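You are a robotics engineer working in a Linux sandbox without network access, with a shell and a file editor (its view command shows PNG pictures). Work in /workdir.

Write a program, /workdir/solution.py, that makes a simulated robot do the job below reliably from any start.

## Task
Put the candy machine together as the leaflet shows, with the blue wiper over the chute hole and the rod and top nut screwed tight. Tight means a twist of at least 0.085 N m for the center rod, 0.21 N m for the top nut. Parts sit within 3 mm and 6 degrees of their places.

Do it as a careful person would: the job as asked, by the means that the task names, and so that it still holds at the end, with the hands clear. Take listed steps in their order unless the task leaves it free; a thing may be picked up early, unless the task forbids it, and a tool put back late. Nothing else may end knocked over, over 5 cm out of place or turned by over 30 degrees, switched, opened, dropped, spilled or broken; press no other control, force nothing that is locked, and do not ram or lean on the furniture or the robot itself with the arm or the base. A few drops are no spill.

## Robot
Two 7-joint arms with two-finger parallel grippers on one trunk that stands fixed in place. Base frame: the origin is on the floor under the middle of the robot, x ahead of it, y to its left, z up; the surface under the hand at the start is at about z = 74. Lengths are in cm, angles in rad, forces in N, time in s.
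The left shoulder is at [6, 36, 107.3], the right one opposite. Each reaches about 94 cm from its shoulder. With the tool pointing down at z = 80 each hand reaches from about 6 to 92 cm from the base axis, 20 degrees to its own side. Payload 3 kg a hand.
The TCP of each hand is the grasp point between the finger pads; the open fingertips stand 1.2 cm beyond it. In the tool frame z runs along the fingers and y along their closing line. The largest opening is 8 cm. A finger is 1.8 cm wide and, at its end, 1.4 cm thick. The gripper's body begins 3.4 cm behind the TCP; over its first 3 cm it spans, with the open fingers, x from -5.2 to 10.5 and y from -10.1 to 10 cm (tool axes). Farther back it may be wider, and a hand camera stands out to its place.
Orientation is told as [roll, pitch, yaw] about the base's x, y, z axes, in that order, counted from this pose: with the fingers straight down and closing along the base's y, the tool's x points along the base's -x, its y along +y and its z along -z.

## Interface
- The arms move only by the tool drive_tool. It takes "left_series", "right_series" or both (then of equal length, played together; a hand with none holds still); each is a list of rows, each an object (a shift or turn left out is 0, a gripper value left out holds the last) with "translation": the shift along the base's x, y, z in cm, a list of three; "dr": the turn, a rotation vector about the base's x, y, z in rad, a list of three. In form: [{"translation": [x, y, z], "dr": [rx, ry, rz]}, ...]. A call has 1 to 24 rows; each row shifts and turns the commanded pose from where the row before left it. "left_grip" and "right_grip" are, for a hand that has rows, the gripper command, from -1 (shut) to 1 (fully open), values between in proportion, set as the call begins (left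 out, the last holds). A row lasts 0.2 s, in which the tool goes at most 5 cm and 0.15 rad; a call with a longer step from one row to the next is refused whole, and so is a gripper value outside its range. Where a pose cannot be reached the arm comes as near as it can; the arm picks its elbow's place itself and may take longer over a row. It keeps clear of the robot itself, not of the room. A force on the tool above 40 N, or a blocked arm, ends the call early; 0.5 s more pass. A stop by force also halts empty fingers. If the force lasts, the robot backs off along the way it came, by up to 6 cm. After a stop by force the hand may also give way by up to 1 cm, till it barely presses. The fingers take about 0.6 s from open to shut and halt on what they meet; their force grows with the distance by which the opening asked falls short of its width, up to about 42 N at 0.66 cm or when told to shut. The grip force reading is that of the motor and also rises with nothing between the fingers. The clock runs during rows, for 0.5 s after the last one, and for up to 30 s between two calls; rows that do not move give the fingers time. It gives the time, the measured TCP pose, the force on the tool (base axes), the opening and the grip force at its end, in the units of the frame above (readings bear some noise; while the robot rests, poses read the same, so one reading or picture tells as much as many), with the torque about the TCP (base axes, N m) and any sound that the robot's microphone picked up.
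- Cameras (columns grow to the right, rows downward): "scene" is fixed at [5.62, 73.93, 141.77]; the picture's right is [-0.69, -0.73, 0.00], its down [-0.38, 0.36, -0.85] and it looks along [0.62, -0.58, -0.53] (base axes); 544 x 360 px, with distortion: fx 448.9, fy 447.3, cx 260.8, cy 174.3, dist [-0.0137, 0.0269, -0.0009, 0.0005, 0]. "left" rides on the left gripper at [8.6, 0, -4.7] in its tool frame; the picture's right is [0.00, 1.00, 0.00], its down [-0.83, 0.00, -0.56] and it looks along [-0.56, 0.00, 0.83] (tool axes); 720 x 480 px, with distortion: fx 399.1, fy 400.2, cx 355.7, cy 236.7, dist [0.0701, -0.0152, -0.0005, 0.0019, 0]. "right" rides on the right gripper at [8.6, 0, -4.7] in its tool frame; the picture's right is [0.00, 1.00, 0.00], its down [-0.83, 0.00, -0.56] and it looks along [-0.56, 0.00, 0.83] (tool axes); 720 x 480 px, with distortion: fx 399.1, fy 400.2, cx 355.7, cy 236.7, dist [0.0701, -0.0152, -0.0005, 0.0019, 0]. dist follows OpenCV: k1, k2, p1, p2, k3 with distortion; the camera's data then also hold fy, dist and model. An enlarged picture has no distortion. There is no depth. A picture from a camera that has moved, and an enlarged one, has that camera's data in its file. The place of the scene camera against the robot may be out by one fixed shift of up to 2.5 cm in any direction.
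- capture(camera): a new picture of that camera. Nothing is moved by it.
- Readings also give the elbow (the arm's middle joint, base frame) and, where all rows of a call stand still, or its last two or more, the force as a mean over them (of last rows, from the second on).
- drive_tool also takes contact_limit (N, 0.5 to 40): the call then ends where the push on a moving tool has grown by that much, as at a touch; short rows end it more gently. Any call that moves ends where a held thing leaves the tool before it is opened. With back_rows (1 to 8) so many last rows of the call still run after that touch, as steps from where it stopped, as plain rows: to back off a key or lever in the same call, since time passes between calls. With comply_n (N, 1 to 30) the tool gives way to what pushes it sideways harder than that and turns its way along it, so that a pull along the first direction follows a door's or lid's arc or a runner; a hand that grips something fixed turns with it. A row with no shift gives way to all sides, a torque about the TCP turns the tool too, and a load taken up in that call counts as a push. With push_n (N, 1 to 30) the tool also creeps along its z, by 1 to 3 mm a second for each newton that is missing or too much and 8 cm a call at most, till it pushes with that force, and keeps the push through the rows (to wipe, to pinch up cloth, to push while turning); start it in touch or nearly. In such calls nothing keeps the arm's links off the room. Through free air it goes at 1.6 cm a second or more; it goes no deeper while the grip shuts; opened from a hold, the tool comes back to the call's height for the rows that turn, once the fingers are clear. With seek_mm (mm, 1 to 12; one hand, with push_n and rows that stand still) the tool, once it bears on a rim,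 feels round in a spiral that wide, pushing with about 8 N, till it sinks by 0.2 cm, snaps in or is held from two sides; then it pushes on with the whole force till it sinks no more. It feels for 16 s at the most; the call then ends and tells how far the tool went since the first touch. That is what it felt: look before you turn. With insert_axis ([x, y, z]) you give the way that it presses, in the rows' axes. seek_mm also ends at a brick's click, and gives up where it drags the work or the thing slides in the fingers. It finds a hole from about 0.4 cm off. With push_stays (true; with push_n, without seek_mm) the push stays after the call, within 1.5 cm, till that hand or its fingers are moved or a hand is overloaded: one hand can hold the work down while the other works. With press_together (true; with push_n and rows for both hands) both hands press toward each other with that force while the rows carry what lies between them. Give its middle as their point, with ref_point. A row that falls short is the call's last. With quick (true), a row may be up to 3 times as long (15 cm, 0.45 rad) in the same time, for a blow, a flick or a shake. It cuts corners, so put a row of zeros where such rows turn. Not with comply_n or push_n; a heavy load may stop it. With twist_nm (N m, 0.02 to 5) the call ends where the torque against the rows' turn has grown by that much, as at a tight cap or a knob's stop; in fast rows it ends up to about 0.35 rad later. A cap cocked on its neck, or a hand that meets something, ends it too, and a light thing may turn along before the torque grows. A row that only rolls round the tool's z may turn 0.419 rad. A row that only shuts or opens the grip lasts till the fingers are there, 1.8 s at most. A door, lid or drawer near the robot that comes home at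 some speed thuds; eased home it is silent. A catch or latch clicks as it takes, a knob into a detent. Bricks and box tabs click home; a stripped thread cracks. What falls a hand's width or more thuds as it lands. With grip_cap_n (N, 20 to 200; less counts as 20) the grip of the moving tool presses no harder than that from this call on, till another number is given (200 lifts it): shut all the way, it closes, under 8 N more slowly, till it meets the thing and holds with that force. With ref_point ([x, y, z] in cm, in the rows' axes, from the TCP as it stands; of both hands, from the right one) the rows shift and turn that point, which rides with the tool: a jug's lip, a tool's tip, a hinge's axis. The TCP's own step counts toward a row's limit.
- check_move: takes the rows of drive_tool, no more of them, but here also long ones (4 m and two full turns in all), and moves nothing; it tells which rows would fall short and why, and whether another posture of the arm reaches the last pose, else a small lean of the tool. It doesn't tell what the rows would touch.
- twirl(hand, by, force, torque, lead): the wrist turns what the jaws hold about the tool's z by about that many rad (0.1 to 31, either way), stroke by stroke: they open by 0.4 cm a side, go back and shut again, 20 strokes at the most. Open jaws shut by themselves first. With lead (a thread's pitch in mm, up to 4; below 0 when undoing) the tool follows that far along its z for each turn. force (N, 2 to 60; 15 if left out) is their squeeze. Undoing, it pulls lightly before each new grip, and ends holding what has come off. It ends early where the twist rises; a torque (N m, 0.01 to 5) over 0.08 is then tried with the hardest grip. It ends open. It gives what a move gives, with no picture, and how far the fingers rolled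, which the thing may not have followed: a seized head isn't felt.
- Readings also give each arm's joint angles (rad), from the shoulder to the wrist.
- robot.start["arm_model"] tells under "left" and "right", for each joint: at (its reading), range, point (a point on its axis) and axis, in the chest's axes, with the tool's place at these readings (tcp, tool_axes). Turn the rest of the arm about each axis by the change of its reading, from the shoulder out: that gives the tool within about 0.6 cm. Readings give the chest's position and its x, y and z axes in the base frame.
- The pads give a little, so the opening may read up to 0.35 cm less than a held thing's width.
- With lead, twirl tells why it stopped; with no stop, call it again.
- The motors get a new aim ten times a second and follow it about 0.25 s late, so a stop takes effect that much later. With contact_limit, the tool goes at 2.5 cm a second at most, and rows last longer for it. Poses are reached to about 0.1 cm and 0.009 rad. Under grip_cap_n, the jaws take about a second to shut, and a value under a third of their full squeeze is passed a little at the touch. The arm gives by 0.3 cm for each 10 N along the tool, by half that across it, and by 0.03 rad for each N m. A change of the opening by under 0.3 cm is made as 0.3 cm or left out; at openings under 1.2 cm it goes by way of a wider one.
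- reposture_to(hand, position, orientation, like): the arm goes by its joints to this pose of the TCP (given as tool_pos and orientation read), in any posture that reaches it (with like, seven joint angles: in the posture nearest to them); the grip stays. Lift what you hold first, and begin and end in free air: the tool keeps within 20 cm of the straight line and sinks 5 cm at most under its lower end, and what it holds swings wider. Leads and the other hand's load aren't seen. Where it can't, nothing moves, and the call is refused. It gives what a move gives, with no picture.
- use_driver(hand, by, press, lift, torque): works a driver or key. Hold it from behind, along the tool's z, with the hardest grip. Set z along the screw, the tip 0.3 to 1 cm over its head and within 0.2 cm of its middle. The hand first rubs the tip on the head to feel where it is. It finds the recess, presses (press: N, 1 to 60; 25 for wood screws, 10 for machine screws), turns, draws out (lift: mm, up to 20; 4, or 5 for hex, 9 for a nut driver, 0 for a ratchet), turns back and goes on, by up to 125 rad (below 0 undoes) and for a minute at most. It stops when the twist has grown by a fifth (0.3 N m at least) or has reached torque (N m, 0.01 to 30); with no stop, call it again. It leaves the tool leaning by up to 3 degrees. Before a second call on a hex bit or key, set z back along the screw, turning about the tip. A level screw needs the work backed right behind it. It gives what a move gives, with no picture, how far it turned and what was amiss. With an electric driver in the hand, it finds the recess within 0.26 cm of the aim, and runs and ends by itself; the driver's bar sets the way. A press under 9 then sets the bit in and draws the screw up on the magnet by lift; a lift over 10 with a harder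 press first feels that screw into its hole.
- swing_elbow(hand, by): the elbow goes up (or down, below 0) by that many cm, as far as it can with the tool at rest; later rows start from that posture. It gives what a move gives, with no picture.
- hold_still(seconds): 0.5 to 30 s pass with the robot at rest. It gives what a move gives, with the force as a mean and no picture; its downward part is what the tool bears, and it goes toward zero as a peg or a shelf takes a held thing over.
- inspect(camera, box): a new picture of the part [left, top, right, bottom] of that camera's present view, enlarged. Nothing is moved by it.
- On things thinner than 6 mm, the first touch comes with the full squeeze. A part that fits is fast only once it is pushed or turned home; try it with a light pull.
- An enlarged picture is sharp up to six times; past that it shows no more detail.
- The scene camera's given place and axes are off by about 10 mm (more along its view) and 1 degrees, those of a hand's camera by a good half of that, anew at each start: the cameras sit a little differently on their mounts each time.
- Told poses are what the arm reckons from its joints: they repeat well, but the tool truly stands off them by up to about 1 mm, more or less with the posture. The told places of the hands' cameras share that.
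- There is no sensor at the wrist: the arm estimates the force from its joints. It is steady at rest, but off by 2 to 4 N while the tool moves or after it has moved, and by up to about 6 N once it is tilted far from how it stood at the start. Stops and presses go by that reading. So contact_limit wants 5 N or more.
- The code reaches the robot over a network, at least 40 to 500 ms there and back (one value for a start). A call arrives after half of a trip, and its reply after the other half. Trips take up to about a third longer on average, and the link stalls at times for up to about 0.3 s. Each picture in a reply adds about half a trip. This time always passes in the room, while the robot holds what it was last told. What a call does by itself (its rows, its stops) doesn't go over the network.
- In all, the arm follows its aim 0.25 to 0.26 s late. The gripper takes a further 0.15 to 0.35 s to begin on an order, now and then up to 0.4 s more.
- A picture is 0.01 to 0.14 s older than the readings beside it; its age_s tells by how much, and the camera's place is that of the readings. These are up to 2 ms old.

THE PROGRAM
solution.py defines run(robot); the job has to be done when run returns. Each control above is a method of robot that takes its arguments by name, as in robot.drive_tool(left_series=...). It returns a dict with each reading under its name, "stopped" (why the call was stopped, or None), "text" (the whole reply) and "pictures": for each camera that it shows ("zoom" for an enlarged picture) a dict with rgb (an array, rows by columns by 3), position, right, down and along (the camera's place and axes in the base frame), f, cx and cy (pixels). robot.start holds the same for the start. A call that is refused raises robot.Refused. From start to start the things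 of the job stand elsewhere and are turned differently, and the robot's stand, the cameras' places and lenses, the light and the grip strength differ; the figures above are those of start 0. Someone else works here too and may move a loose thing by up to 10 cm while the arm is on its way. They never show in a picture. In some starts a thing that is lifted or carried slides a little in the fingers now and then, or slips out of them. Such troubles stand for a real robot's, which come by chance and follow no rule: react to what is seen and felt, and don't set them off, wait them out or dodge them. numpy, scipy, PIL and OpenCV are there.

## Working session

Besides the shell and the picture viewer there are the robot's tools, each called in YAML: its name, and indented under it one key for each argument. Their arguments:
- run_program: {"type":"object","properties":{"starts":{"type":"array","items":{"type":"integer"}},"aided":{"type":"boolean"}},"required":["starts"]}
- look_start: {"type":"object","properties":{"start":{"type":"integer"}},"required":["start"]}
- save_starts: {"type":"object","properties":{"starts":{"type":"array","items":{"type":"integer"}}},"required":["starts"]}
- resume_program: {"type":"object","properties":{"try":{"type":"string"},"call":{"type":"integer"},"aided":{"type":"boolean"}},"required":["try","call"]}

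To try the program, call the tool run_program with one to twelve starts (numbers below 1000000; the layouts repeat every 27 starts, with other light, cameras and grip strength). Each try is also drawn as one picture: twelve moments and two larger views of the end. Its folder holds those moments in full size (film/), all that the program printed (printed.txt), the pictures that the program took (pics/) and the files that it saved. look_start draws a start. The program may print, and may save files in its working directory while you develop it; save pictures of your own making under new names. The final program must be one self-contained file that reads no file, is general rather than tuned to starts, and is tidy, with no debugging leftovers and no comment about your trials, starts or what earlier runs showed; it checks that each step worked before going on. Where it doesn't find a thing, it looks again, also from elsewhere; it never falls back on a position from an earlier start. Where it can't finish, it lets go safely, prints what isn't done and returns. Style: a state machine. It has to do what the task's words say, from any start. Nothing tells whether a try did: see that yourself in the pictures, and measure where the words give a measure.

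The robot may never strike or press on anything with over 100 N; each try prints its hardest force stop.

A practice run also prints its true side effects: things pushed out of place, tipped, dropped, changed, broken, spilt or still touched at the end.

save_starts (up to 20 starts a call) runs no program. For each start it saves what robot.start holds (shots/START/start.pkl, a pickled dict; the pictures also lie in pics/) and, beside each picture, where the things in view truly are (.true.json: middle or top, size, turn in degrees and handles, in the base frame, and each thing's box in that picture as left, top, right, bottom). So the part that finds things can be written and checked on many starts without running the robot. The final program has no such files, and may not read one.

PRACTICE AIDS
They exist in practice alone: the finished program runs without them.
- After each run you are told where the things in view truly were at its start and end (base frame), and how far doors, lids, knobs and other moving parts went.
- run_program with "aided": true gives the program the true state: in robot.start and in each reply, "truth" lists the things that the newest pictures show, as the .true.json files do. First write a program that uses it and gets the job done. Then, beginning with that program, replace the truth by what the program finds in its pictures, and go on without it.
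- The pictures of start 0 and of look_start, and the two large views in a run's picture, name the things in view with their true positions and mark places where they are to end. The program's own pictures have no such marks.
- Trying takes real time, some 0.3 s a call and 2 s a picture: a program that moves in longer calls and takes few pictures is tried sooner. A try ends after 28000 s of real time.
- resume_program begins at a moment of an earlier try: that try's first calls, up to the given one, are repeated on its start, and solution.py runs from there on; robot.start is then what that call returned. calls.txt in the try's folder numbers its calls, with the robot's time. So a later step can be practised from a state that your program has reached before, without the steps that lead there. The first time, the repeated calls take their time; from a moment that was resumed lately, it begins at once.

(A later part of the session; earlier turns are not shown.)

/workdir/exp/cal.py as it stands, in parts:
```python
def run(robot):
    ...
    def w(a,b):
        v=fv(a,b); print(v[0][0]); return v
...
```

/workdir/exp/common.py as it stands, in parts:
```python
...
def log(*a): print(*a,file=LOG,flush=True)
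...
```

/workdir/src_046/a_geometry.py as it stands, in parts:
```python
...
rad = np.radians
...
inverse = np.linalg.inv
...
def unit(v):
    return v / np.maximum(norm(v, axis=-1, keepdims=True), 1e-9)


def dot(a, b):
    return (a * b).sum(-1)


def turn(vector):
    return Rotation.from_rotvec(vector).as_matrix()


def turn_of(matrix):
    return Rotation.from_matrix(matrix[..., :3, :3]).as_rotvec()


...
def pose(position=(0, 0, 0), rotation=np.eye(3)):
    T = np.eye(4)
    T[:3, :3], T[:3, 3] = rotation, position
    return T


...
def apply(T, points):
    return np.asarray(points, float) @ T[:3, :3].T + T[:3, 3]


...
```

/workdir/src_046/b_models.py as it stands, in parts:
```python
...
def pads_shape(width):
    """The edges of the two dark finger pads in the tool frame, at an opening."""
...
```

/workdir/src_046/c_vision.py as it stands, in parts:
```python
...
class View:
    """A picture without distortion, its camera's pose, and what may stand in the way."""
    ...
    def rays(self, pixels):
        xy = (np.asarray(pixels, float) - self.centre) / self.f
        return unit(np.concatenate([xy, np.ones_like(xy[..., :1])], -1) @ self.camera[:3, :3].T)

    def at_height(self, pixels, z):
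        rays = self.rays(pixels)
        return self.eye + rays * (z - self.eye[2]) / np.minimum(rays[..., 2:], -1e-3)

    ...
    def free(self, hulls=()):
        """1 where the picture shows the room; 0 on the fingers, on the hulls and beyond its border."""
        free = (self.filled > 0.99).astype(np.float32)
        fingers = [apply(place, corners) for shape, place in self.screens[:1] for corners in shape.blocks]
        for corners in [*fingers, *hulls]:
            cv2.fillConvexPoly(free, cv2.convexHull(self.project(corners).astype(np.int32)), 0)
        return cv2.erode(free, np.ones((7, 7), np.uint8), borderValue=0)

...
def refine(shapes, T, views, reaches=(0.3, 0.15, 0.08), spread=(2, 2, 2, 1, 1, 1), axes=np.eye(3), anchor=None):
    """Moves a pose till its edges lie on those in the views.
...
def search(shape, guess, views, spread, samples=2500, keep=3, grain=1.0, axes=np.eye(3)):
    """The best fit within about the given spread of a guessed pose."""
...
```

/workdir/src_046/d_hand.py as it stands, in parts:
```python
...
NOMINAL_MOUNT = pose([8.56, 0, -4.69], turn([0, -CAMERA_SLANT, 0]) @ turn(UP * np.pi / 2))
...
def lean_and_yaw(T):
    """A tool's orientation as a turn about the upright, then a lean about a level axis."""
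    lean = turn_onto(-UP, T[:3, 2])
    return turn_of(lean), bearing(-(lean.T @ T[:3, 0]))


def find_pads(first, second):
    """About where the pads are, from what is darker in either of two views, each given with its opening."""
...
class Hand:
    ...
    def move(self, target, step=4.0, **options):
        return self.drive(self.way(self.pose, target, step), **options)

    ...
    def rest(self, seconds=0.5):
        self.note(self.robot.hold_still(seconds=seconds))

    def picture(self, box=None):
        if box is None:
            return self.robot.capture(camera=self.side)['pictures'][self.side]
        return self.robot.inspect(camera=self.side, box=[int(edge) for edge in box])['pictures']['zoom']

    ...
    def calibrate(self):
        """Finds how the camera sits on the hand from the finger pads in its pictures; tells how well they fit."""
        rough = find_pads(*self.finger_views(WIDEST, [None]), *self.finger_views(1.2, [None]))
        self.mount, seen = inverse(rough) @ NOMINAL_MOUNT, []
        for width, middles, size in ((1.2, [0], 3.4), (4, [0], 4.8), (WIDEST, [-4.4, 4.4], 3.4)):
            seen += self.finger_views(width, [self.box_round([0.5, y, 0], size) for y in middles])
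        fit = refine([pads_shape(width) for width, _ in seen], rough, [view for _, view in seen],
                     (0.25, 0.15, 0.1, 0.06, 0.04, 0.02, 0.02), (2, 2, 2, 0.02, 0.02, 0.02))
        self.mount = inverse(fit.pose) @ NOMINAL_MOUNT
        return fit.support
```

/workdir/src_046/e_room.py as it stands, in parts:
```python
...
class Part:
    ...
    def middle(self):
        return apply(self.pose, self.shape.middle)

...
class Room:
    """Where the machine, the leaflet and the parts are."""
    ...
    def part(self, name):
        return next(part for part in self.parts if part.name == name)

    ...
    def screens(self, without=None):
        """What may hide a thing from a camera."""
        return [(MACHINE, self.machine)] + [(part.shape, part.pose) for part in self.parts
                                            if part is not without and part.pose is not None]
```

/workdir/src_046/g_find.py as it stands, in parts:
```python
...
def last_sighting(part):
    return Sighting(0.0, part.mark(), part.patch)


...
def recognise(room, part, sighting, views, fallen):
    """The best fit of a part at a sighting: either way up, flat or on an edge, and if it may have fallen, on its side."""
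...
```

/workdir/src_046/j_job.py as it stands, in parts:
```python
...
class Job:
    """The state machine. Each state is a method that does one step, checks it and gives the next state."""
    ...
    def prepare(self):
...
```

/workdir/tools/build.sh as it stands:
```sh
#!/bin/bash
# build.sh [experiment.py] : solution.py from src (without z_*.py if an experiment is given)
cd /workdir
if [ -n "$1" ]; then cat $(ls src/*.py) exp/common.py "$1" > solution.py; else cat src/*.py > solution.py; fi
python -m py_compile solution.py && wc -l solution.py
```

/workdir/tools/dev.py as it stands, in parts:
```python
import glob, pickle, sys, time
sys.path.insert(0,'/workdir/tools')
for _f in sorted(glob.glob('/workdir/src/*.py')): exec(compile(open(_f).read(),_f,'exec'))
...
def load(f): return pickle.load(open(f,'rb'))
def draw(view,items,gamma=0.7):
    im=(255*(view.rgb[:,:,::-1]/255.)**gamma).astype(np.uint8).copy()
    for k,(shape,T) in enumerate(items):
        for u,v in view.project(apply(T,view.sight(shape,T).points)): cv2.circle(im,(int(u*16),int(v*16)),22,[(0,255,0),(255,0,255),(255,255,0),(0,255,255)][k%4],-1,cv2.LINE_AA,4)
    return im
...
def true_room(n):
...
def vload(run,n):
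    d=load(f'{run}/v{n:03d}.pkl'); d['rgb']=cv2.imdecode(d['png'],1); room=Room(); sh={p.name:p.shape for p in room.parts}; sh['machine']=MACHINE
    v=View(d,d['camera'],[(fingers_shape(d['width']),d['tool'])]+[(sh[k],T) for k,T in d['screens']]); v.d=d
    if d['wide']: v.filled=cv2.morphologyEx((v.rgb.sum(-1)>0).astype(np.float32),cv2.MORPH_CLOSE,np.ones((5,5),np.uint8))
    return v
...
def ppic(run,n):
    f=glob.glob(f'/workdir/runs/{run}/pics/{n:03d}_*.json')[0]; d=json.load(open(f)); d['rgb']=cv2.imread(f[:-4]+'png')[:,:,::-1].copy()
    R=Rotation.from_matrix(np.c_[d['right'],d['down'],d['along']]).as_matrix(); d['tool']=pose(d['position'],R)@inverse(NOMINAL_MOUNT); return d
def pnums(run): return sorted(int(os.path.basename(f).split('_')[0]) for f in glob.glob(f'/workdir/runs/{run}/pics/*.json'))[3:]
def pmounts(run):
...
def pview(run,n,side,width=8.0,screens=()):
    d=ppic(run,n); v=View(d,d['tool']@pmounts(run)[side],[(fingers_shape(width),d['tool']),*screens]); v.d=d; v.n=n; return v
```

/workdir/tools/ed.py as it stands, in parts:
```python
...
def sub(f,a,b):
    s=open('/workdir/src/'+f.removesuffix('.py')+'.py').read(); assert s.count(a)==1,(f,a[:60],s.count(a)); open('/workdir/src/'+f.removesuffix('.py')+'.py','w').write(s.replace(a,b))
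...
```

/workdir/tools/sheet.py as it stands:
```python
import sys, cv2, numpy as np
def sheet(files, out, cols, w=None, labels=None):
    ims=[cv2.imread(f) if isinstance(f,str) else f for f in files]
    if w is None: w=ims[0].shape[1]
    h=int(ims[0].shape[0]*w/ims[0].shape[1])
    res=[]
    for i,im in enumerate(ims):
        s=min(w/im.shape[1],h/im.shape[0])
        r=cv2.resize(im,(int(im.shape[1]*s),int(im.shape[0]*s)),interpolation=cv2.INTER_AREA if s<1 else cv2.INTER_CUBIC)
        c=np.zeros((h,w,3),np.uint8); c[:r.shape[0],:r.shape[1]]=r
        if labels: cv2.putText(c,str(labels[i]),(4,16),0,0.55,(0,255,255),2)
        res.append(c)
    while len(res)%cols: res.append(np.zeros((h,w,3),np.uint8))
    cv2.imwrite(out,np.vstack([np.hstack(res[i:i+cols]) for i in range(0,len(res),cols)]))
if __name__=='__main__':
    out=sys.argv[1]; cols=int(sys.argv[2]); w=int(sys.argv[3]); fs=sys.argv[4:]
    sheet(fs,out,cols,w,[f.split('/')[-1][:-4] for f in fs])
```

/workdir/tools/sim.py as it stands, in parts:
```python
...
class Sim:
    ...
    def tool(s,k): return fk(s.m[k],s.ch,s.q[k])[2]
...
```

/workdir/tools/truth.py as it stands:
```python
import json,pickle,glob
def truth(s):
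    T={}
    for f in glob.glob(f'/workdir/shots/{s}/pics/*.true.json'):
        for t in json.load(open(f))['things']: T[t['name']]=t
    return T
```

resume_program:
  try: "046_start1000"
  call: 20

```text
start 1000: the program ran to its end; ended at 61 s after 49 calls; force stops 0; side effects: none; picture: runs/047_start1000/film.png
truly, at the start (base frame, cm): drive gear middle [37.9, -44.6, 76.0], turned -150.0 degrees; portion wheel middle [46.9, -53.5, 76.1], turned 93.0 degrees; wiper middle [26.7, -63.3, 75.8], turned -41.0 degrees; globe middle [87.2, -8.7, 80.5], turned 85.0 degrees; globe lid middle [69.4, -18.8, 75.7], turned -92.0 degrees; catch dish middle [81.9, -26.9, 75.9], turned -79.0 degrees; center rod middle [35.4, -67.9, 80.3], turned -50.0 degrees; top nut middle [33.5, -71.7, 76.0], turned 102.0 degrees; candy machine handle middle [58.3, -46.4, 78.1], turned to -720.0 degrees (shut -720.0, open 720.0); wheel board middle [40.7, -57.0, 75.1], turned -140.0 degrees; candy machine base middle [60.8, -39.3, 80.5], turned -135.0 degrees; candy machine leaflet middle [77.2, -55.5, 87.3], turned -133.0 degrees
truly, at the end (base frame, cm): drive gear middle [37.9, -44.6, 76.0], turned -150.0 degrees; portion wheel middle [46.9, -53.5, 76.1], turned 93.0 degrees; wiper middle [26.7, -63.3, 75.8], turned -41.0 degrees; globe middle [87.2, -8.7, 80.5], turned 85.0 degrees; globe lid middle [69.4, -18.8, 75.7], turned -92.0 degrees; catch dish middle [81.9, -26.9, 75.9], turned -79.0 degrees; center rod middle [35.4, -67.9, 80.3], turned -50.0 degrees; top nut middle [33.5, -71.7, 76.0], turned 102.0 degrees; candy machine base middle [60.8, -39.3, 80.5], turned -135.0 degrees; candy machine handle middle [58.3, -46.4, 78.1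], turned to -720.0 degrees (shut -720.0, open 720.0); candy machine leaflet middle [77.2, -55.5, 87.3], turned -133.0 degrees
truly, parts that move: candy machine handle turns from -720 (shut) to 720 (open) degrees: -720 at the start, -720 to -720 on the way, -720 at the end
8.0
1.21
1.21
4.02
8.0
0.9203172370590141 [ 8.882  0.479 -4.262] [ 0.156  0.422 -1.377]
8.0
1.21
1.21
4.02
8.0
0.9100074317125736 [ 8.883  0.462 -4.282] [ 0.103  0.515 -1.461]
8.0
1.21
1.21
4.02
8.0
0.9078933188851208 [ 8.877  0.467 -4.292] [ 0.11   0.579 -1.442]
```

```bash
cd /workdir && tools/build.sh && cat > tools/calcheck.py <<'E'
from dev import *
import multiprocessing as mp
SH={p.name:p.shape for p in Room().parts}
def skew(v): return np.array([[0,-v[2],v[1]],[v[2],0,-v[0]],[-v[1],v[0],0]])
def one(run):
    A=[];b=[];cnt=Counter()
    for f in sorted(glob.glob(run+'/f0[0-3]*_recognise.pkl')):
        d=load(f)
        if d['support']<0.7 or d['name'] in('globe','rod'): continue
        V=[vload(run,n) for n in d['views']]; sh=SH[d['name']]
        P=[];J=[];C=0
        for v in V:
            T=refine(sh,d['fit'],[v],(0.3,0.2,0.12,0.08),(0.5,0.5,0.5,0.02,0.02,0.02)).pose; p=apply(T,sh.middle); P.append(p)
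            j=np.zeros((3,6)); k=3*(v.d['side']=='right'); tool=v.d['tool']; j[:,k:k+3]=-skew(p-tool[:3,3])@tool[:3,:3]; J.append(j)
            r=unit(p-v.eye); C=C+0.04**2*np.eye(3)+0.3**2*np.outer(r,r); cnt[v.d['side']]+=1
        W=np.linalg.cholesky(inverse(C)).T
        A.append(W@(J[0]-J[1])); b.append(W@(P[1]-P[0]))
    if not A: return
    pr=np.kron(np.eye(2),np.diag([1/0.02,1/0.02,1/0.001])@NOMINAL_MOUNT[:3,:3].T)
    A=np.concatenate(A);b=np.concatenate(b); AA=np.r_[A,pr]; x=np.linalg.lstsq(AA,np.r_[b,np.zeros(6)],rcond=None)[0]
    sd=np.sqrt(np.diag(inverse(AA.T@AA)))
    return f"{run[-14:]:>14} L{cnt['left']:2d} {np.degrees(x[:2]).round(2)} ±{np.degrees(sd[:2]).round(2)} R{cnt['right']:2d} {np.degrees(x[3:5]).round(2)} ±{np.degrees(sd[3:5]).round(2)} rms {np.sqrt(np.mean(b**2)):.1f}->{np.sqrt(np.mean((b-A@x)**2)):.1f}"
if __name__=='__main__':
    cv2.setNumThreads(0)
    with mp.Pool(2) as p:
        for r in p.map(one,sorted(glob.glob(f'/workdir/runs/{sys.argv[1]}_start*'))):
            if r: print(r)
E
OMP_NUM_THREADS=1 OPENBLAS_NUM_THREADS=1 tools/py tools/calcheck.py '03[124]'
```

```text
2348 solution.py
s/031_start102 L 5 [-0.02 -0.23] ±[0.08 0.17] R 7 [0.05 0.07] ±[0.06 0.16] rms 0.4->0.1
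s/031_start105 L 5 [0.1  0.01] ±[0.07 0.23] R 9 [ 0.05 -0.22] ±[0.06 0.16] rms 0.6->0.2
s/031_start106 L 5 [-0.01 -0.1 ] ±[0.08 0.18] R 9 [ 0.02 -0.1 ] ±[0.06 0.14] rms 0.3->0.2
/031_start5006 L 6 [-0.    0.12] ±[0.07 0.16] R 6 [-0.02  0.09] ±[0.07 0.17] rms 0.4->0.3
/031_start5012 L 4 [-0.04 -0.12] ±[0.08 0.24] R 8 [-0.    0.16] ±[0.06 0.17] rms 0.3->0.2
/031_start5017 L 4 [-0.01 -0.13] ±[0.08 0.24] R 8 [ 0.07 -0.08] ±[0.06 0.17] rms 0.4->0.2
/031_start5022 L 5 [-0.06 -0.3 ] ±[0.07 0.17] R 7 [0.02 0.04] ±[0.07 0.17] rms 0.7->0.4
/031_start5024 L 6 [-0.1  -0.01] ±[0.07 0.16] R 6 [-0.07 -0.08] ±[0.07 0.17] rms 0.6->0.4
/031_start5032 L 5 [-0.04  0.19] ±[0.07 0.17] R 7 [ 0.03 -0.14] ±[0.07 0.17] rms 0.6->0.3
ns/031_start82 L 0 [ 0. -0.] ±[0.95 1.15] R12 [0.   0.07] ±[0.05 0.15] rms 0.3->0.3
ns/031_start86 L 5 [-0.14 -0.04] ±[0.08 0.2 ] R 7 [-0.01 -0.18] ±[0.06 0.16] rms 0.6->0.3
ns/031_start99 L 5 [-0.02 -0.03] ±[0.08 0.18] R 7 [-0.   -0.32] ±[0.06 0.16] rms 0.6->0.2
s/032_start200 L 5 [-0.02  0.04] ±[0.08 0.18] R 9 [-0.15 -0.28] ±[0.06 0.15] rms 0.7->0.3
s/032_start201 L 5 [0.02 0.08] ±[0.08 0.18] R 9 [-0.03 -0.06] ±[0.06 0.16] rms 0.3->0.2
s/032_start202 L 6 [-0.13 -0.25] ±[0.07 0.18] R 8 [-0.04 -0.18] ±[0.06 0.17] rms 0.7->0.2
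s/032_start203 L 4 [-0.03 -0.28] ±[0.1  0.19] R 8 [-0.22 -0.15] ±[0.06 0.16] rms 1.2->0.3
s/032_start204 L 5 [-0.03 -0.09] ±[0.08 0.18] R 7 [-0.17 -0.16] ±[0.07 0.16] rms 0.8->0.3
s/032_start205 L 5 [-0.02  0.07] ±[0.08 0.18] R 7 [ 0.   -0.19] ±[0.07 0.17] rms 0.5->0.3
s/032_start206 L 4 [-0.06  0.01] ±[0.08 0.24] R 8 [-0.  -0.2] ±[0.06 0.16] rms 0.4->0.2
s/032_start207 L 5 [-0.09 -0.22] ±[0.08 0.18] R 7 [-0.04 -0.07] ±[0.06 0.16] rms 0.6->0.3
s/032_start208 L 6 [-0.08 -0.05] ±[0.07 0.16] R 6 [0.25 0.04] ±[0.07 0.17] rms 0.9->0.2
s/032_start209 L 6 [ 0.04 -0.1 ] ±[0.08 0.19] R 8 [-0.1  -0.28] ±[0.06 0.15] rms 0.6->0.2
s/032_start210 L 6 [0.01 0.03] ±[0.08 0.17] R 8 [-0.04 -0.24] ±[0.07 0.15] rms 0.5->0.2
s/032_start211 L 5 [-0.06 -0.08] ±[0.08 0.19] R 9 [-0.11 -0.1 ] ±[0.06 0.15] rms 0.6->0.2
s/034_start301 L 4 [ 0.01 -0.14] ±[0.08 0.24] R10 [-0.07  0.  ] ±[0.05 0.15] rms 0.4->0.2
s/034_start305 L 4 [ 0.05 -0.11] ±[0.08 0.24] R 8 [-0.05 -0.16] ±[0.06 0.18] rms 0.4->0.2
s/034_start310 L 5 [-0.15 -0.16] ±[0.07 0.18] R 7 [-0.17 -0.04] ±[0.08 0.17] rms 0.9->0.2
s/034_start311 L 5 [-0.03 -0.05] ±[0.07 0.17] R 7 [-0.04 -0.07] ±[0.07 0.17] rms 0.3->0.2
s/034_start317 L 5 [-0.02 -0.03] ±[0.08 0.2 ] R 7 [-0.08 -0.17] ±[0.06 0.17] rms 0.4->0.1
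s/034_start323 L 5 [ 0.03 -0.03] ±[0.07 0.22] R 7 [-0.05 -0.05] ±[0.07 0.2 ] rms 0.3->0.2
s/034_start328 L 4 [-0.05 -0.11] ±[0.08 0.24] R10 [ 0.27 -0.14] ±[0.05 0.16] rms 1.2->0.1
s/034_start336 L 5 [ 0.03 -0.24] ±[0.07 0.19] R 7 [-0.02 -0.11] ±[0.06 0.16] rms 0.4->0.3
```

```bash
cd /workdir && cat > exp/cal2.py <<'E'
def run(robot):
    import pickle
    job=Job(robot); job.prepare(); w=job.worker; out={}
    for h in w.hands:
        home=h.pose; S=[]
        for r in ([0,0,0],[0,0,0.5],[0,0,-0.5],[0.25,0,0],[-0.25,0,0]):
            h.move(home@pose(rotation=turn(r))); h.rest(); p=h.picture(); S.append((r,p,h.measured,h.width))
        h.move(home)
        out[h.side]=(h.mount,S)
    pickle.dump(out,open('cal.pkl','wb'))
E
cat > /tmp/a.py <<'E'
from dev import *
from scipy.optimize import least_squares
def solve(V,tools,verbose=False):
    sift=cv2.SIFT_create(800,contrastThreshold=0.01); F=[sift.detectAndCompute(v.rgb,v.free().astype(np.uint8)) for v in V]; M=[]
    for i,j in itertools.combinations(range(len(V)),2):
        m=[a for a,b in cv2.BFMatcher().knnMatch(F[i][1],F[j][1],k=2) if a.distance<0.7*b.distance]
        if len(m)>15:
            M.append((i,j,V[i].rays([F[i][0][a.queryIdx].pt for a in m]),V[j].rays([F[j][0][a.trainIdx].pt for a in m])))
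    ax=NOMINAL_MOUNT[:3,:2]
    def res(x):
        C=[T@pose(rotation=turn(ax@x))@inverse(T) for T in tools]; out=[]
        for i,j,a,b in M:
            a=a@C[i][:3,:3].T; b=b@C[j][:3,:3].T; base=unit(apply(C[j],V[j].eye)-apply(C[i],V[i].eye))
            out.append(400*dot(unit(np.cross(base,a)),b))
        return np.concatenate(out)
    x=np.zeros(2)
    for s in (3,0.7): r=least_squares(res,x,loss='cauchy',f_scale=s); x=r.x
    return np.degrees(ax@x)[:2].round(2),len(r.fun),np.median(abs(res(0*x))).round(2),np.median(abs(r.fun)).round(2)
run='046_start1000'
for ns in ((67,72,77,84),(448,458,462),(27,51,55)):
    V=[pview(run,n,'right',8) for n in ns]; print(solve(V,[v.d['tool'] for v in V]))
for run in ('034_start328','032_start208','032_start203','034_start310','034_start311','031_start99'):
    V=[vload('runs/'+run,n) for n in range(1,12)]; V=[v for v in V if v.d['wide'] and v.d['side']=='right']; print(run,len(V),solve(V,[v.d['tool'] for v in V]))
E
tools/py /tmp/a.py
```

```text
(array([-3.01, -4.37]), 109, np.float64(60.28), np.float64(47.23))
(array([0.12, 0.08]), 90, np.float64(107.89), np.float64(107.18))
(array([ 0.57, -0.21]), 720, np.float64(0.17), np.float64(0.17))
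034_start328 2 (array([ 4.08, -3.87]), 22, np.float64(6.76), np.float64(4.7))
032_start208 2 (array([ 0.2 , -0.51]), 25, np.float64(12.1), np.float64(12.52))
032_start203 2 (array([-0.4 ,  0.44]), 26, np.float64(1.35), np.float64(0.73))Traceback (most recent call last):
  File "/tmp/a.py", line 23, in <module>
    V=[vload('runs/'+run,n) for n in range(1,12)]; V=[v for v in V if v.d['wide'] and v.d['side']=='right']; print(run,len(V),solve(V,[v.d['tool'] for v in V]))
                                                                                                                              ~~~~~^^^^^^^^^^^^^^^^^^^^^^^^^^^^
  File "/tmp/a.py", line 17, in solve
    for s in (3,0.7): r=least_squares(res,x,loss='cauchy',f_scale=s); x=r.x
                        ~~~~~~~~~~~~~^^^^^^^^^^^^^^^^^^^^^^^^^^^^^^^
    return func(*args, **kwargs)
    vector_fun = VectorFunction(
        fun_wrapped,
    ...<6 lines>...
        workers=workers
    )
    self._update_fun()
    ~~~~~~~~~~~~~~~~^^
    self.f = self.fun_wrapped(xp_copy(self.x))
             ~~~~~~~~~~~~~~~~^^^^^^^^^^^^^^^^^
    return np.atleast_1d(self.fun(x))
                         ~~~~~~~~^^^
    return self.f(x, *self.args, **self.kwargs)
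           ~~~~~~^^^^^^^^^^^^^^^^^^^^^^^^^^^^^^
  File "/tmp/a.py", line 15, in res
    return np.concatenate(out)
           ~~~~~~~~~~~~~~^^^^^
ValueError: need at least one array to concatenate
```

```bash
cd /workdir && cat > /tmp/a.py <<'E'
from dev import *
from calcheck import skew
run='046_start1000'; room=true_room(1)
A=[];b=[]
for name,ns in (('wheel',(123,128)),('wheel',(281,285)),('gear',(173,177)),('nut',(191,195)),('nut',(272,276)),('wiper',(161,168))):
    w=room.part(name); sh=w.shape
    V=[pview(run,k,'right',8,room.screens(w)) for k in ns]
    f=recognise(room,w,last_sighting(w),V,False)
    P=[];J=[];C=0
    for v in V:
        g=refine(sh,f.pose,[v],(0.3,0.2,0.12,0.08),(0.5,0.5,0.5,0.02,0.02,0.02)); T=g.pose; p=apply(T,sh.middle); P.append(p); print(name,g.support,p,w.middle())
        tool=v.d['tool']; J.append(-skew(p-tool[:3,3])@tool[:3,:3]); r=unit(p-v.eye); C=C+0.04**2*np.eye(3)+0.3**2*np.outer(r,r)
    W=np.linalg.cholesky(inverse(C)).T; A.append(W@(J[0]-J[1])); b.append(W@(P[1]-P[0]))
pr=np.diag([1/0.02,1/0.02,1/0.001])@NOMINAL_MOUNT[:3,:3].T
x=np.linalg.lstsq(np.r_[np.concatenate(A),pr],np.r_[np.concatenate(b),0,0,0],rcond=None)[0]; print(np.degrees(x))
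M=pose(rotation=turn(x))@pmounts(run)['right']; print(M[:3,3],np.degrees(turn_of(M@inverse(NOMINAL_MOUNT))))
ims=[]
for m in (M,pose([8.882,0.479,-4.262],turn(rad([0.156,0.422,-1.377]))@NOMINAL_MOUNT[:3,:3])):
  for n,w in ((34,1.21),(41,8),(42,8)):
    v=View(ppic(run,n),m); ims.append(draw(v,[(pads_shape(w),np.eye(4))],0.45)[240:])
sheet([ims[i] for i in (0,3,1,4,2,5)],'/tmp/o.png',2,800)
E
tools/py /tmp/a.py
```

```text
wheel 0.9067097285738189 [ 46.967 -53.372  76.215] [ 46.9 -53.5  76.1]
wheel 0.9368588971438411 [ 46.821 -53.446  76.199] [ 46.9 -53.5  76.1]
wheel 0.9283629795979872 [ 46.889 -53.371  76.229] [ 46.9 -53.5  76.1]
wheel 0.9175638271036022 [ 46.821 -53.477  76.207] [ 46.9 -53.5  76.1]
gear 0.8486756818044326 [ 37.804 -44.605  76.049] [ 37.9 -44.6  76. ]
gear 0.8039194131680362 [ 37.894 -44.507  76.028] [ 37.9 -44.6  76. ]
nut 0.9410166734860026 [ 33.416 -71.762  76.177] [ 33.5 -71.7  76. ]
nut 0.9479383730584776 [ 33.493 -71.646  76.175] [ 33.5 -71.7  76. ]
nut 0.9240518943583308 [ 33.415 -71.701  76.221] [ 33.5 -71.7  76. ]
nut 0.9421924655218455 [ 33.556 -71.646  76.189] [ 33.5 -71.7  76. ]
wiper 0.8711134411500233 [ 27.708 -62.074  75.818] [ 27.717 -62.13   75.8  ]
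wiper 0.870851215840923 [ 27.677 -62.042  75.689] [ 27.717 -62.13   75.8  ]
[ 0.184 -0.113  0.123]
[ 8.864  0.626 -4.18 ] [ 0.696  0.079 -0.679]
```

View /tmp/o.png

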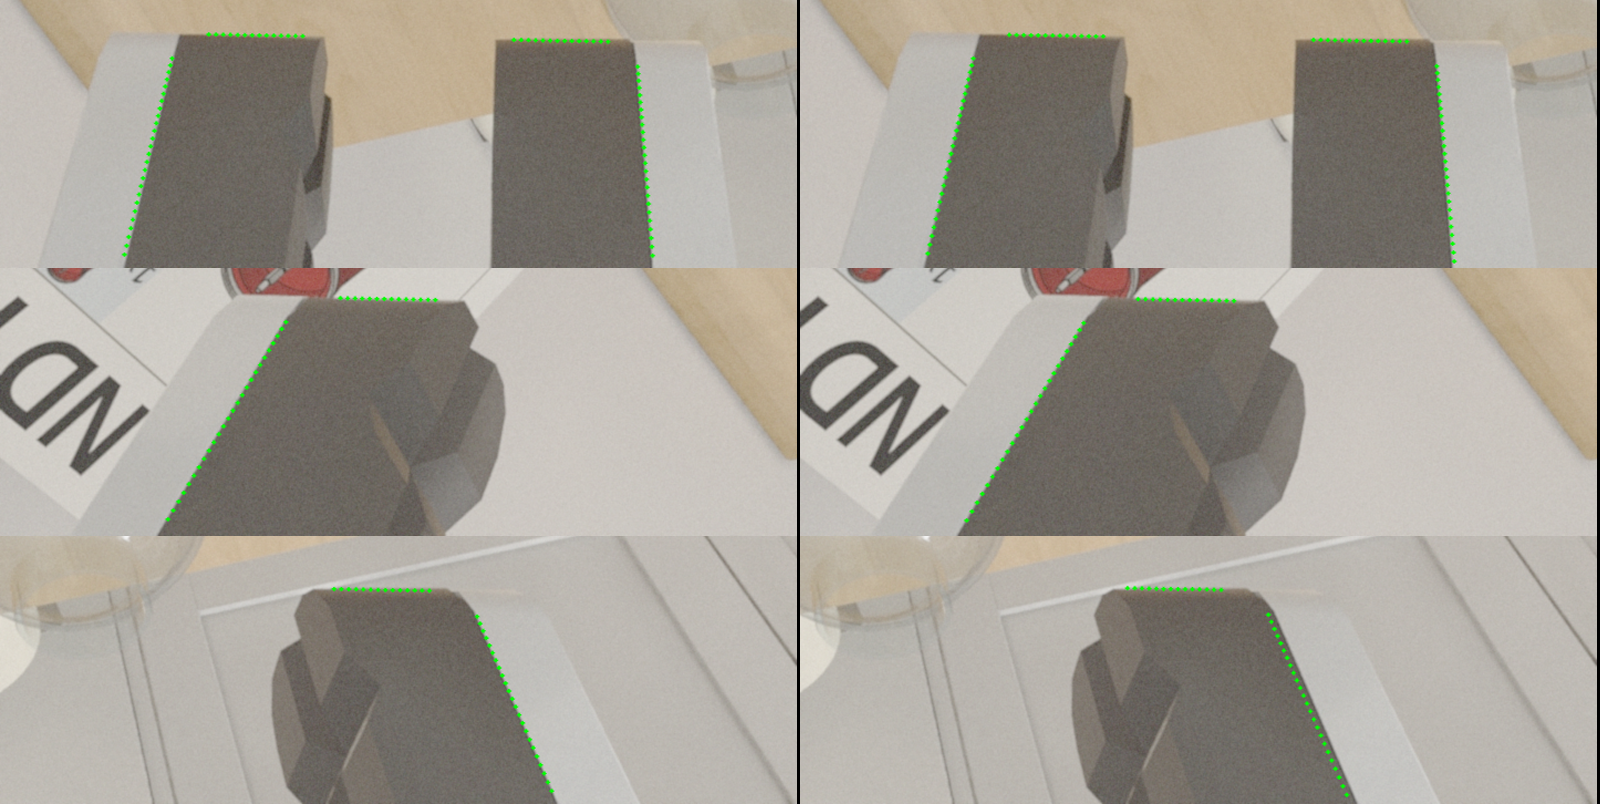

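```bash
cd /workdir && python - <<'E'
s=open('tools/calcheck.py').read()
s=s.replace('def one(run):','def one(run,raw=False):').replace("    sd=np.sqrt","    if raw: return x,cnt\n    sd=np.sqrt")
open('tools/calcheck.py','w').write(s)
E
cat > tools/mkcalset.py <<'E'
from dev import *
import re, calcheck
S=[]
for run in sorted(glob.glob('/workdir/runs/03[1-4]_start*'))+sorted(glob.glob('/workdir/runs/02[2-4]_start*')):
    if not os.path.exists(run+'/log.txt'): continue
    L=open(run+'/log.txt').read().split('== SURVEY')[0].split('\n')
    if 'PREPARE' not in L[0]: continue
    W=[float(re.search(r'w=(\S+)',l).group(1)) for l in L if '_grip=' in l]
    try: x,cnt=calcheck.one(run,True)
    except Exception as e: print(run,e); continue
    if len(W)!=10: continue
    name=os.path.basename(run); N=pnums(name)
    for k,side in enumerate(('left','right')):
        if cnt[side]<4: continue
        d=next(d for d in (load(f'{run}/v{n:03d}.pkl') for n in range(1,30)) if d['side']==side)
        m=inverse(d['tool'])@d['camera']
        S.append((name,side,N[6*k:6*k+6],W[5*k:5*k+5],pose(rotation=turn(x[3*k:3*k+3]))@m))
S.append(('046_start1000','right',pnums('046_start1000')[6:12],[8,1.21,1.21,4.02,8],pose([8.864,0.626,-4.18],turn(rad([0.696,0.079,-0.679]))@NOMINAL_MOUNT[:3,:3])))
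pickle.dump(S,open('/workdir/exp/calset.pkl','wb')); print(len(S))
E
tools/py tools/mkcalset.py
cat > tools/bench_cal2.py <<'E'
from dev import *
import multiprocessing as mp
S=load('/workdir/exp/calset.pkl')
def plain(reaches,sp=0.02):
    return lambda seen,rough: refine([pads_shape(w) for w,_ in seen],rough,[v for _,v in seen],reaches,(2,2,2,sp,sp,sp))
VAR={'now':plain((0.25,0.15,0.1,0.06,0.04,0.02,0.02)),'0.06':plain((0.25,0.15,0.1,0.06)),'0.1':plain((0.25,0.15,0.1,0.1)),'0.1p':plain((0.25,0.15,0.1,0.1),0.004),'0.15':plain((0.25,0.15,0.15))}
exec(open('/tmp/var.py').read())
def one(a):
    run,side,N,W,ref=a; V=[View(ppic(run,n),NOMINAL_MOUNT) for n in N]; seen=list(zip(W+W[-1:],V))
    rough=find_pads(*seen[:2]); out=[]
    for k,f in VAR.items():
        fit=f(seen[2:],rough); m=inverse(fit.pose)@NOMINAL_MOUNT; D=m@inverse(ref); out.append(np.r_[np.degrees(turn_of(D)),D[:3,3],fit.support])
    return out
if __name__=='__main__':
    cv2.setNumThreads(0)
    with mp.Pool(2) as p: R=np.array(p.map(one,S))
    for i,k in enumerate(VAR): print(f'{k:8}','mean',R[:,i].mean(0),'sd',R[:,i].std(0),'max',abs(R[:,i,:2]).max(0),'1000:',R[-1,i,:2])
E
echo > /tmp/var.py; OMP_NUM_THREADS=1 OPENBLAS_NUM_THREADS=1 tools/py tools/bench_cal2.py
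```

```text
64
now      mean [ 0.017  0.095  0.007  0.001  0.    -0.     0.909] sd [0.107 0.123 0.105 0.005 0.    0.003 0.033] max [0.554 0.444] 1000: [-0.554  0.444]
0.06     mean [ 0.012  0.07  -0.004  0.001 -0.001 -0.     0.911] sd [0.048 0.13  0.043 0.004 0.002 0.002 0.033] max [0.22  0.353] 1000: [-0.22  -0.254]
0.1      mean [ 0.009  0.084 -0.007  0.001 -0.001  0.001  0.912] sd [0.045 0.134 0.049 0.004 0.003 0.003 0.032] max [0.222 0.391] 1000: [-0.222 -0.145]
0.1p     mean [ 0.007  0.051 -0.004  0.001 -0.001  0.     0.911] sd [0.051 0.181 0.064 0.004 0.003 0.003 0.032] max [0.139 0.521] 1000: [-0.139 -0.073]
0.15     mean [ 0.009  0.111 -0.009  0.001 -0.002  0.002  0.912] sd [0.043 0.16  0.056 0.004 0.003 0.003 0.032] max [0.212 0.453] 1000: [-0.212 -0.11 ]
```

```bash
cd /workdir && cat > /tmp/var.py <<'E'
VAR={'a':plain((0.25,0.15,0.1,0.08),0.01),'b':plain((0.25,0.15,0.1,0.08,0.08),0.007)}
E
OMP_NUM_THREADS=1 OPENBLAS_NUM_THREADS=1 tools/py tools/bench_cal2.py
python - <<'E'
import sys; sys.path.insert(0,'/workdir/tools'); from ed import *
sub('src/d_hand.py',"(0.25, 0.15, 0.1, 0.06, 0.04, 0.02, 0.02), (2, 2, 2, 0.02, 0.02, 0.02))","(0.25, 0.15, 0.1, 0.08), (2, 2, 2, 0.01, 0.01, 0.01))")
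E
cat tools/ed.py; cat > tools/plist.py <<'E'
from dev import *
run=sys.argv[1]; a,b=int(sys.argv[2]),int(sys.argv[3]); ims=[];lab=[]
for n in pnums(run):
    if a<=n<=b:
        d=ppic(run,n); ims.append(d['rgb'][:,:,::-1]); lab.append(f"{n} {d['tool'][:3,3].round().astype(int).tolist()}")
sheet(ims,'/tmp/o.png',int(sys.argv[4]) if len(sys.argv)>4 else 8,1600//(int(sys.argv[4]) if len(sys.argv)>4 else 8),lab); print(len(ims))
E
ls runs/046_start1006/pics | grep png | tr '\n' ' ' | sed 's/.png//g; s/_zoom//g'
```

```text
a        mean [ 0.01   0.075 -0.005  0.001 -0.001  0.     0.912] sd [0.044 0.127 0.047 0.004 0.003 0.003 0.032] max [0.197 0.403] 1000: [-0.197 -0.096]
b        mean [ 0.01   0.071 -0.004  0.001 -0.001  0.     0.912] sd [0.043 0.133 0.047 0.004 0.003 0.003 0.033] max [0.171 0.407] 1000: [-0.171 -0.076]
import re
def sub(f,a,b):
    s=open('/workdir/src/'+f.removesuffix('.py')+'.py').read(); assert s.count(a)==1,(f,a[:60],s.count(a)); open('/workdir/src/'+f.removesuffix('.py')+'.py','w').write(s.replace(a,b))
def subfn(f,name,new):
    """replaces a function or method (indent taken from new)"""
    s=open('/workdir/src/'+f.removesuffix('.py')+'.py').read(); new=new.strip('\n'); L=s.split('\n')
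    idx=[i for i,l in enumerate(L) if re.match(r'\s*def %s\('%name,l)]; assert len(idx)==1,(name,idx)
    i=idx[0]; ind=len(L[i])-len(L[i].lstrip()); j=i+1
    while j<len(L) and (not L[j].strip() or len(L[j])-len(L[j].lstrip())>ind): j+=1
    while not L[j-1].strip(): j-=1
    open('/workdir/src/'+f.removesuffix('.py')+'.py','w').write('\n'.join(L[:i]+new.split('\n')+L[j:]))
000_left 000_right 000_scene 005_left 009_left 013 016 020 021 027_right 030_right 034 037 041 042 046_left 051_left 053 059 066_right 071_right 078_left 083_left 088 093 098 1000 1004 1008 1012 1016 1020 1027 1031 1035_right 1039_right 103 1045_left 1049_left 1055 1061 1068 1072 1076 1080 1086 108 1090 1097_left 1103_right 1109 1115 1121_left 1125_left 1129_left 1135_right 1139_right 113 1143 1147 1152 1156 1162 1166 1172 1178 1182 1186 120 125 130 134 139 144 149 153 158 162 168 178 195_left 198 202 209_right 213_right 217 222 227 237 246 248 250 262 265 267 272 282 287 289 291 303 305 308 314 324 330 332 334 346 348 350 356 365 373 375 377 388 390 392 401 545 547 549 554 564 570 572 574 578 580 582 593 595 597 603 612 621 623 625 636 638 640 648 664_left 666 672 676_right 680_right 684 689 695 704 714_left 716 722 727_right 733_left 737 741 747 756_left 758 764 768_right 774_left 778 782 787 791 795 799 804 808 814 818 823_right 827_right 833_left 837_left 843 847 851 855 860 864 868 872 879_left 885_right 891 897 903_left 907_left 911_left 917_right 921_right 926 930 934 938 942 946 951 955 961 965 969_left 971 975 981_right 987_left 991 995 Traceback (most recent call last):
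  File "<stdin>", line 2, in <module>
  File "/workdir/tools/ed.py", line 3, in sub
    s=open('/workdir/src/'+f.removesuffix('.py')+'.py').read(); assert s.count(a)==1,(f,a[:60],s.count(a)); open('/workdir/src/'+f.removesuffix('.py')+'.py','w').write(s.replace(a,b))
      ~~~~^^^^^^^^^^^^^^^^^^^^^^^^^^^^^^^^^^^^^^^^^^^^^
FileNotFoundError: [Errno 2] No such file or directory: '/workdir/src/src/d_hand.py'
```

View /workdir/runs/046_start1006/film.png

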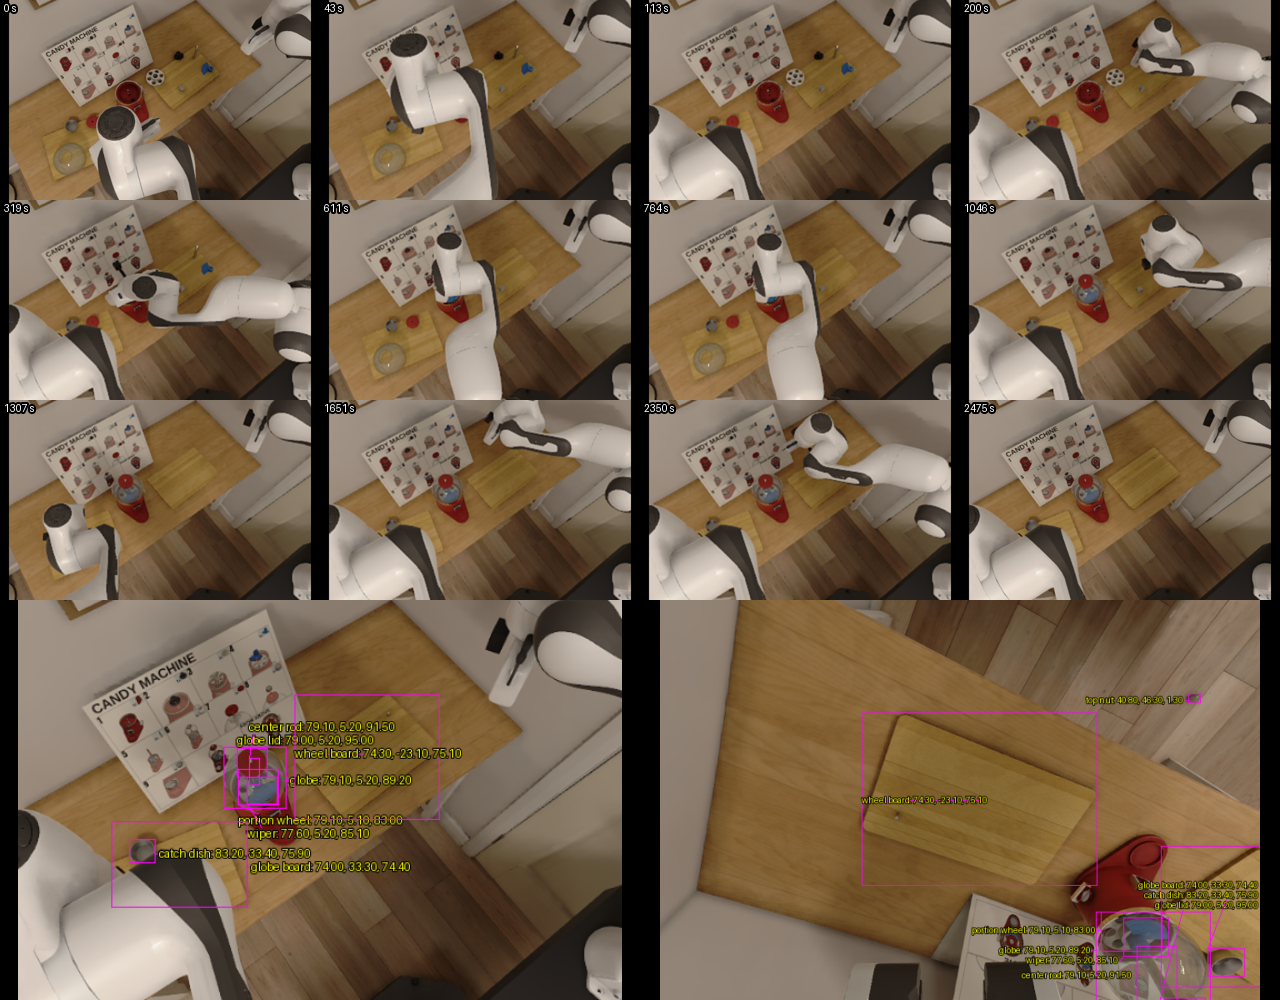

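```bash
cd /workdir && python - <<'E'
import sys; sys.path.insert(0,'/workdir/tools'); from ed import *
sub('d_hand',"(0.25, 0.15, 0.1, 0.06, 0.04, 0.02, 0.02), (2, 2, 2, 0.02, 0.02, 0.02))","(0.25, 0.15, 0.1, 0.08), (2, 2, 2, 0.01, 0.01, 0.01))")
E
tools/py tools/plist.py 046_start1006 903 975 5; cat > /tmp/a.py <<'E'
from dev import *
run='046_start1006'
for n in pnums(run):
    if 917<=n<=975 or n>1130:
        d=ppic(run,n); T=d['tool']; l,y=lean_and_yaw(T); v=View(d,T@NOMINAL_MOUNT); print(n,T[:3,3],np.degrees(l).round(),np.degrees(y).round(), v.at_height(v.size/2,75.5))
E
tools/py /tmp/a.py; awk '$1>880 && $1<925' runs/046_start1006/calls.txt | tr '\n' ';'
```

```text
18
917 [ 77.389 -27.788 100.788] [ 3. -4.  0.] 32.0 [ 89.967 -19.337  75.5  ]
921 [ 80.192 -39.79  103.155] [0. 5. 0.] 2.0 [ 90.738 -38.771  75.5  ]
926 [ 90.33  -25.419  92.209] [ 13. -21.   0.] 32.0 [107.658 -15.509  75.5  ]
930 [ 87.906 -16.413  92.19 ] [  0. -25.   0.] 2.0 [107.731 -16.444  75.5  ]
934 [71.288 -5.861 93.868] [1. 5. 0.] 1.0 [76.727 -5.917 75.5  ]
938 [ 76.017 -10.303  93.905] [-5.  1.  0.] 91.0 [76.032 -4.932 75.5  ]
942 [69.13  -7.633 93.837] [-5.  1.  0.] 91.0 [69.315 -2.138 75.5  ]
946 [64.502 -3.21  93.836] [1. 5. 0.] 2.0 [70.018 -3.232 75.5  ]
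951 [62.029 -7.22  93.832] [1. 5. 0.] 2.0 [67.531 -7.245 75.5  ]
955 [ 66.729 -11.654  93.829] [-5.  1.  0.] 91.0 [66.831 -6.207 75.5  ]
961 [ 74.464  10.896 114.138] [-4. -4.  0.] -45.0 [93.11  -7.924 75.5  ]
965 [ 72.013   3.921 114.15 ] [ 1. -5.  0.] 15.0 [97.586 10.749 75.5  ]
969 [ 64.47    2.522 111.773] [-1.  4.  0.] 15.0 [80.     7.339 75.5  ]
971 [ 64.47    2.522 111.773] [-1.  4.  0.] 15.0 [79.737  6.482 75.5  ]
975 [ 75.16   14.181 105.948] [4. 1. 0.] -75.0 [78.135  2.174 75.5  ]
1135 [ 77.414 -27.8   100.73 ] [ 3. -5.  0.] 30.0 [ 90.835 -19.556  75.5  ]
1139 [ 80.206 -39.816 103.14 ] [-0.  4.  0.] 0.0 [ 91.324 -39.338  75.5  ]
1143 [ 90.378 -25.417  92.159] [ 13. -23.   0.] 30.0 [107.804 -15.508  75.5  ]
1147 [ 87.867 -16.431  92.151] [ -0. -26.   0.] 0.0 [107.781 -16.471  75.5  ]
1152 [71.264 -5.906 93.813] [-0.  4.  0.] 0.0 [76.725 -5.954 75.5  ]
1156 [ 75.974 -10.25   93.791] [-4. -0.  0.] 90.0 [76.071 -4.864 75.5  ]
1162 [89.152 43.179 91.414] [ 13. -22.   0.] 30.0 [105.399  52.52   75.5  ]
1166 [84.448 46.669 99.351] [  4. -15.   0.] 15.0 [105.2    52.196  75.5  ]
1172 [ 63.762 -10.351  93.768] [-3.  3.  0.] 45.0 [67.6   -6.576 75.5  ]
1178 [65.183 -2.9   92.849] [4. 2. 0.] -60.0 [67.564 -7.147 75.5  ]
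1182 [ 74.287  10.894 114.166] [-4. -4.  0.] -45.0 [92.979 -7.999 75.5  ]
1186 [ 71.832   3.985 114.229] [ 2. -6.  0.] 15.0 [97.423 10.836 75.5  ]
881 1760.4 s check_move;882 1761.8 s drive_tool;883 1763.0 s hold_still;884 1763.2 s inspect;885 1763.6 s check_move;886 1767.1 s drive_tool;887 1768.3 s hold_still;888 1768.6 s inspect;889 1794.8 s check_move;890 1797.5 s drive_tool;891 1797.8 s check_move;892 1800.2 s drive_tool;893 1801.4 s hold_still;894 1801.6 s inspect;895 1802.0 s check_move;896 1804.7 s drive_tool;897 1805.9 s hold_still;898 1806.1 s inspect;899 1809.2 s check_move;900 1810.7 s drive_tool;901 1811.9 s hold_still;902 1812.1 s capture;903 1813.5 s hold_still;904 1813.7 s inspect;905 1815.3 s check_move;906 1818.9 s drive_tool;907 1820.1 s hold_still;908 1820.3 s inspect;909 1821.3 s check_move;910 1823.7 s drive_tool;911 1824.0 s check_move;912 1826.4 s drive_tool;913 1827.6 s hold_still;914 1827.8 s capture;915 1828.2 s check_move;916 1830.7 s drive_tool;917 1830.9 s check_move;918 1833.8 s drive_tool;919 1835.0 s hold_still;920 1835.2 s capture;921 1835.8 s check_move;922 1838.1 s drive_tool;923 1839.3 s hold_still;924 1839.6 s inspect;
```

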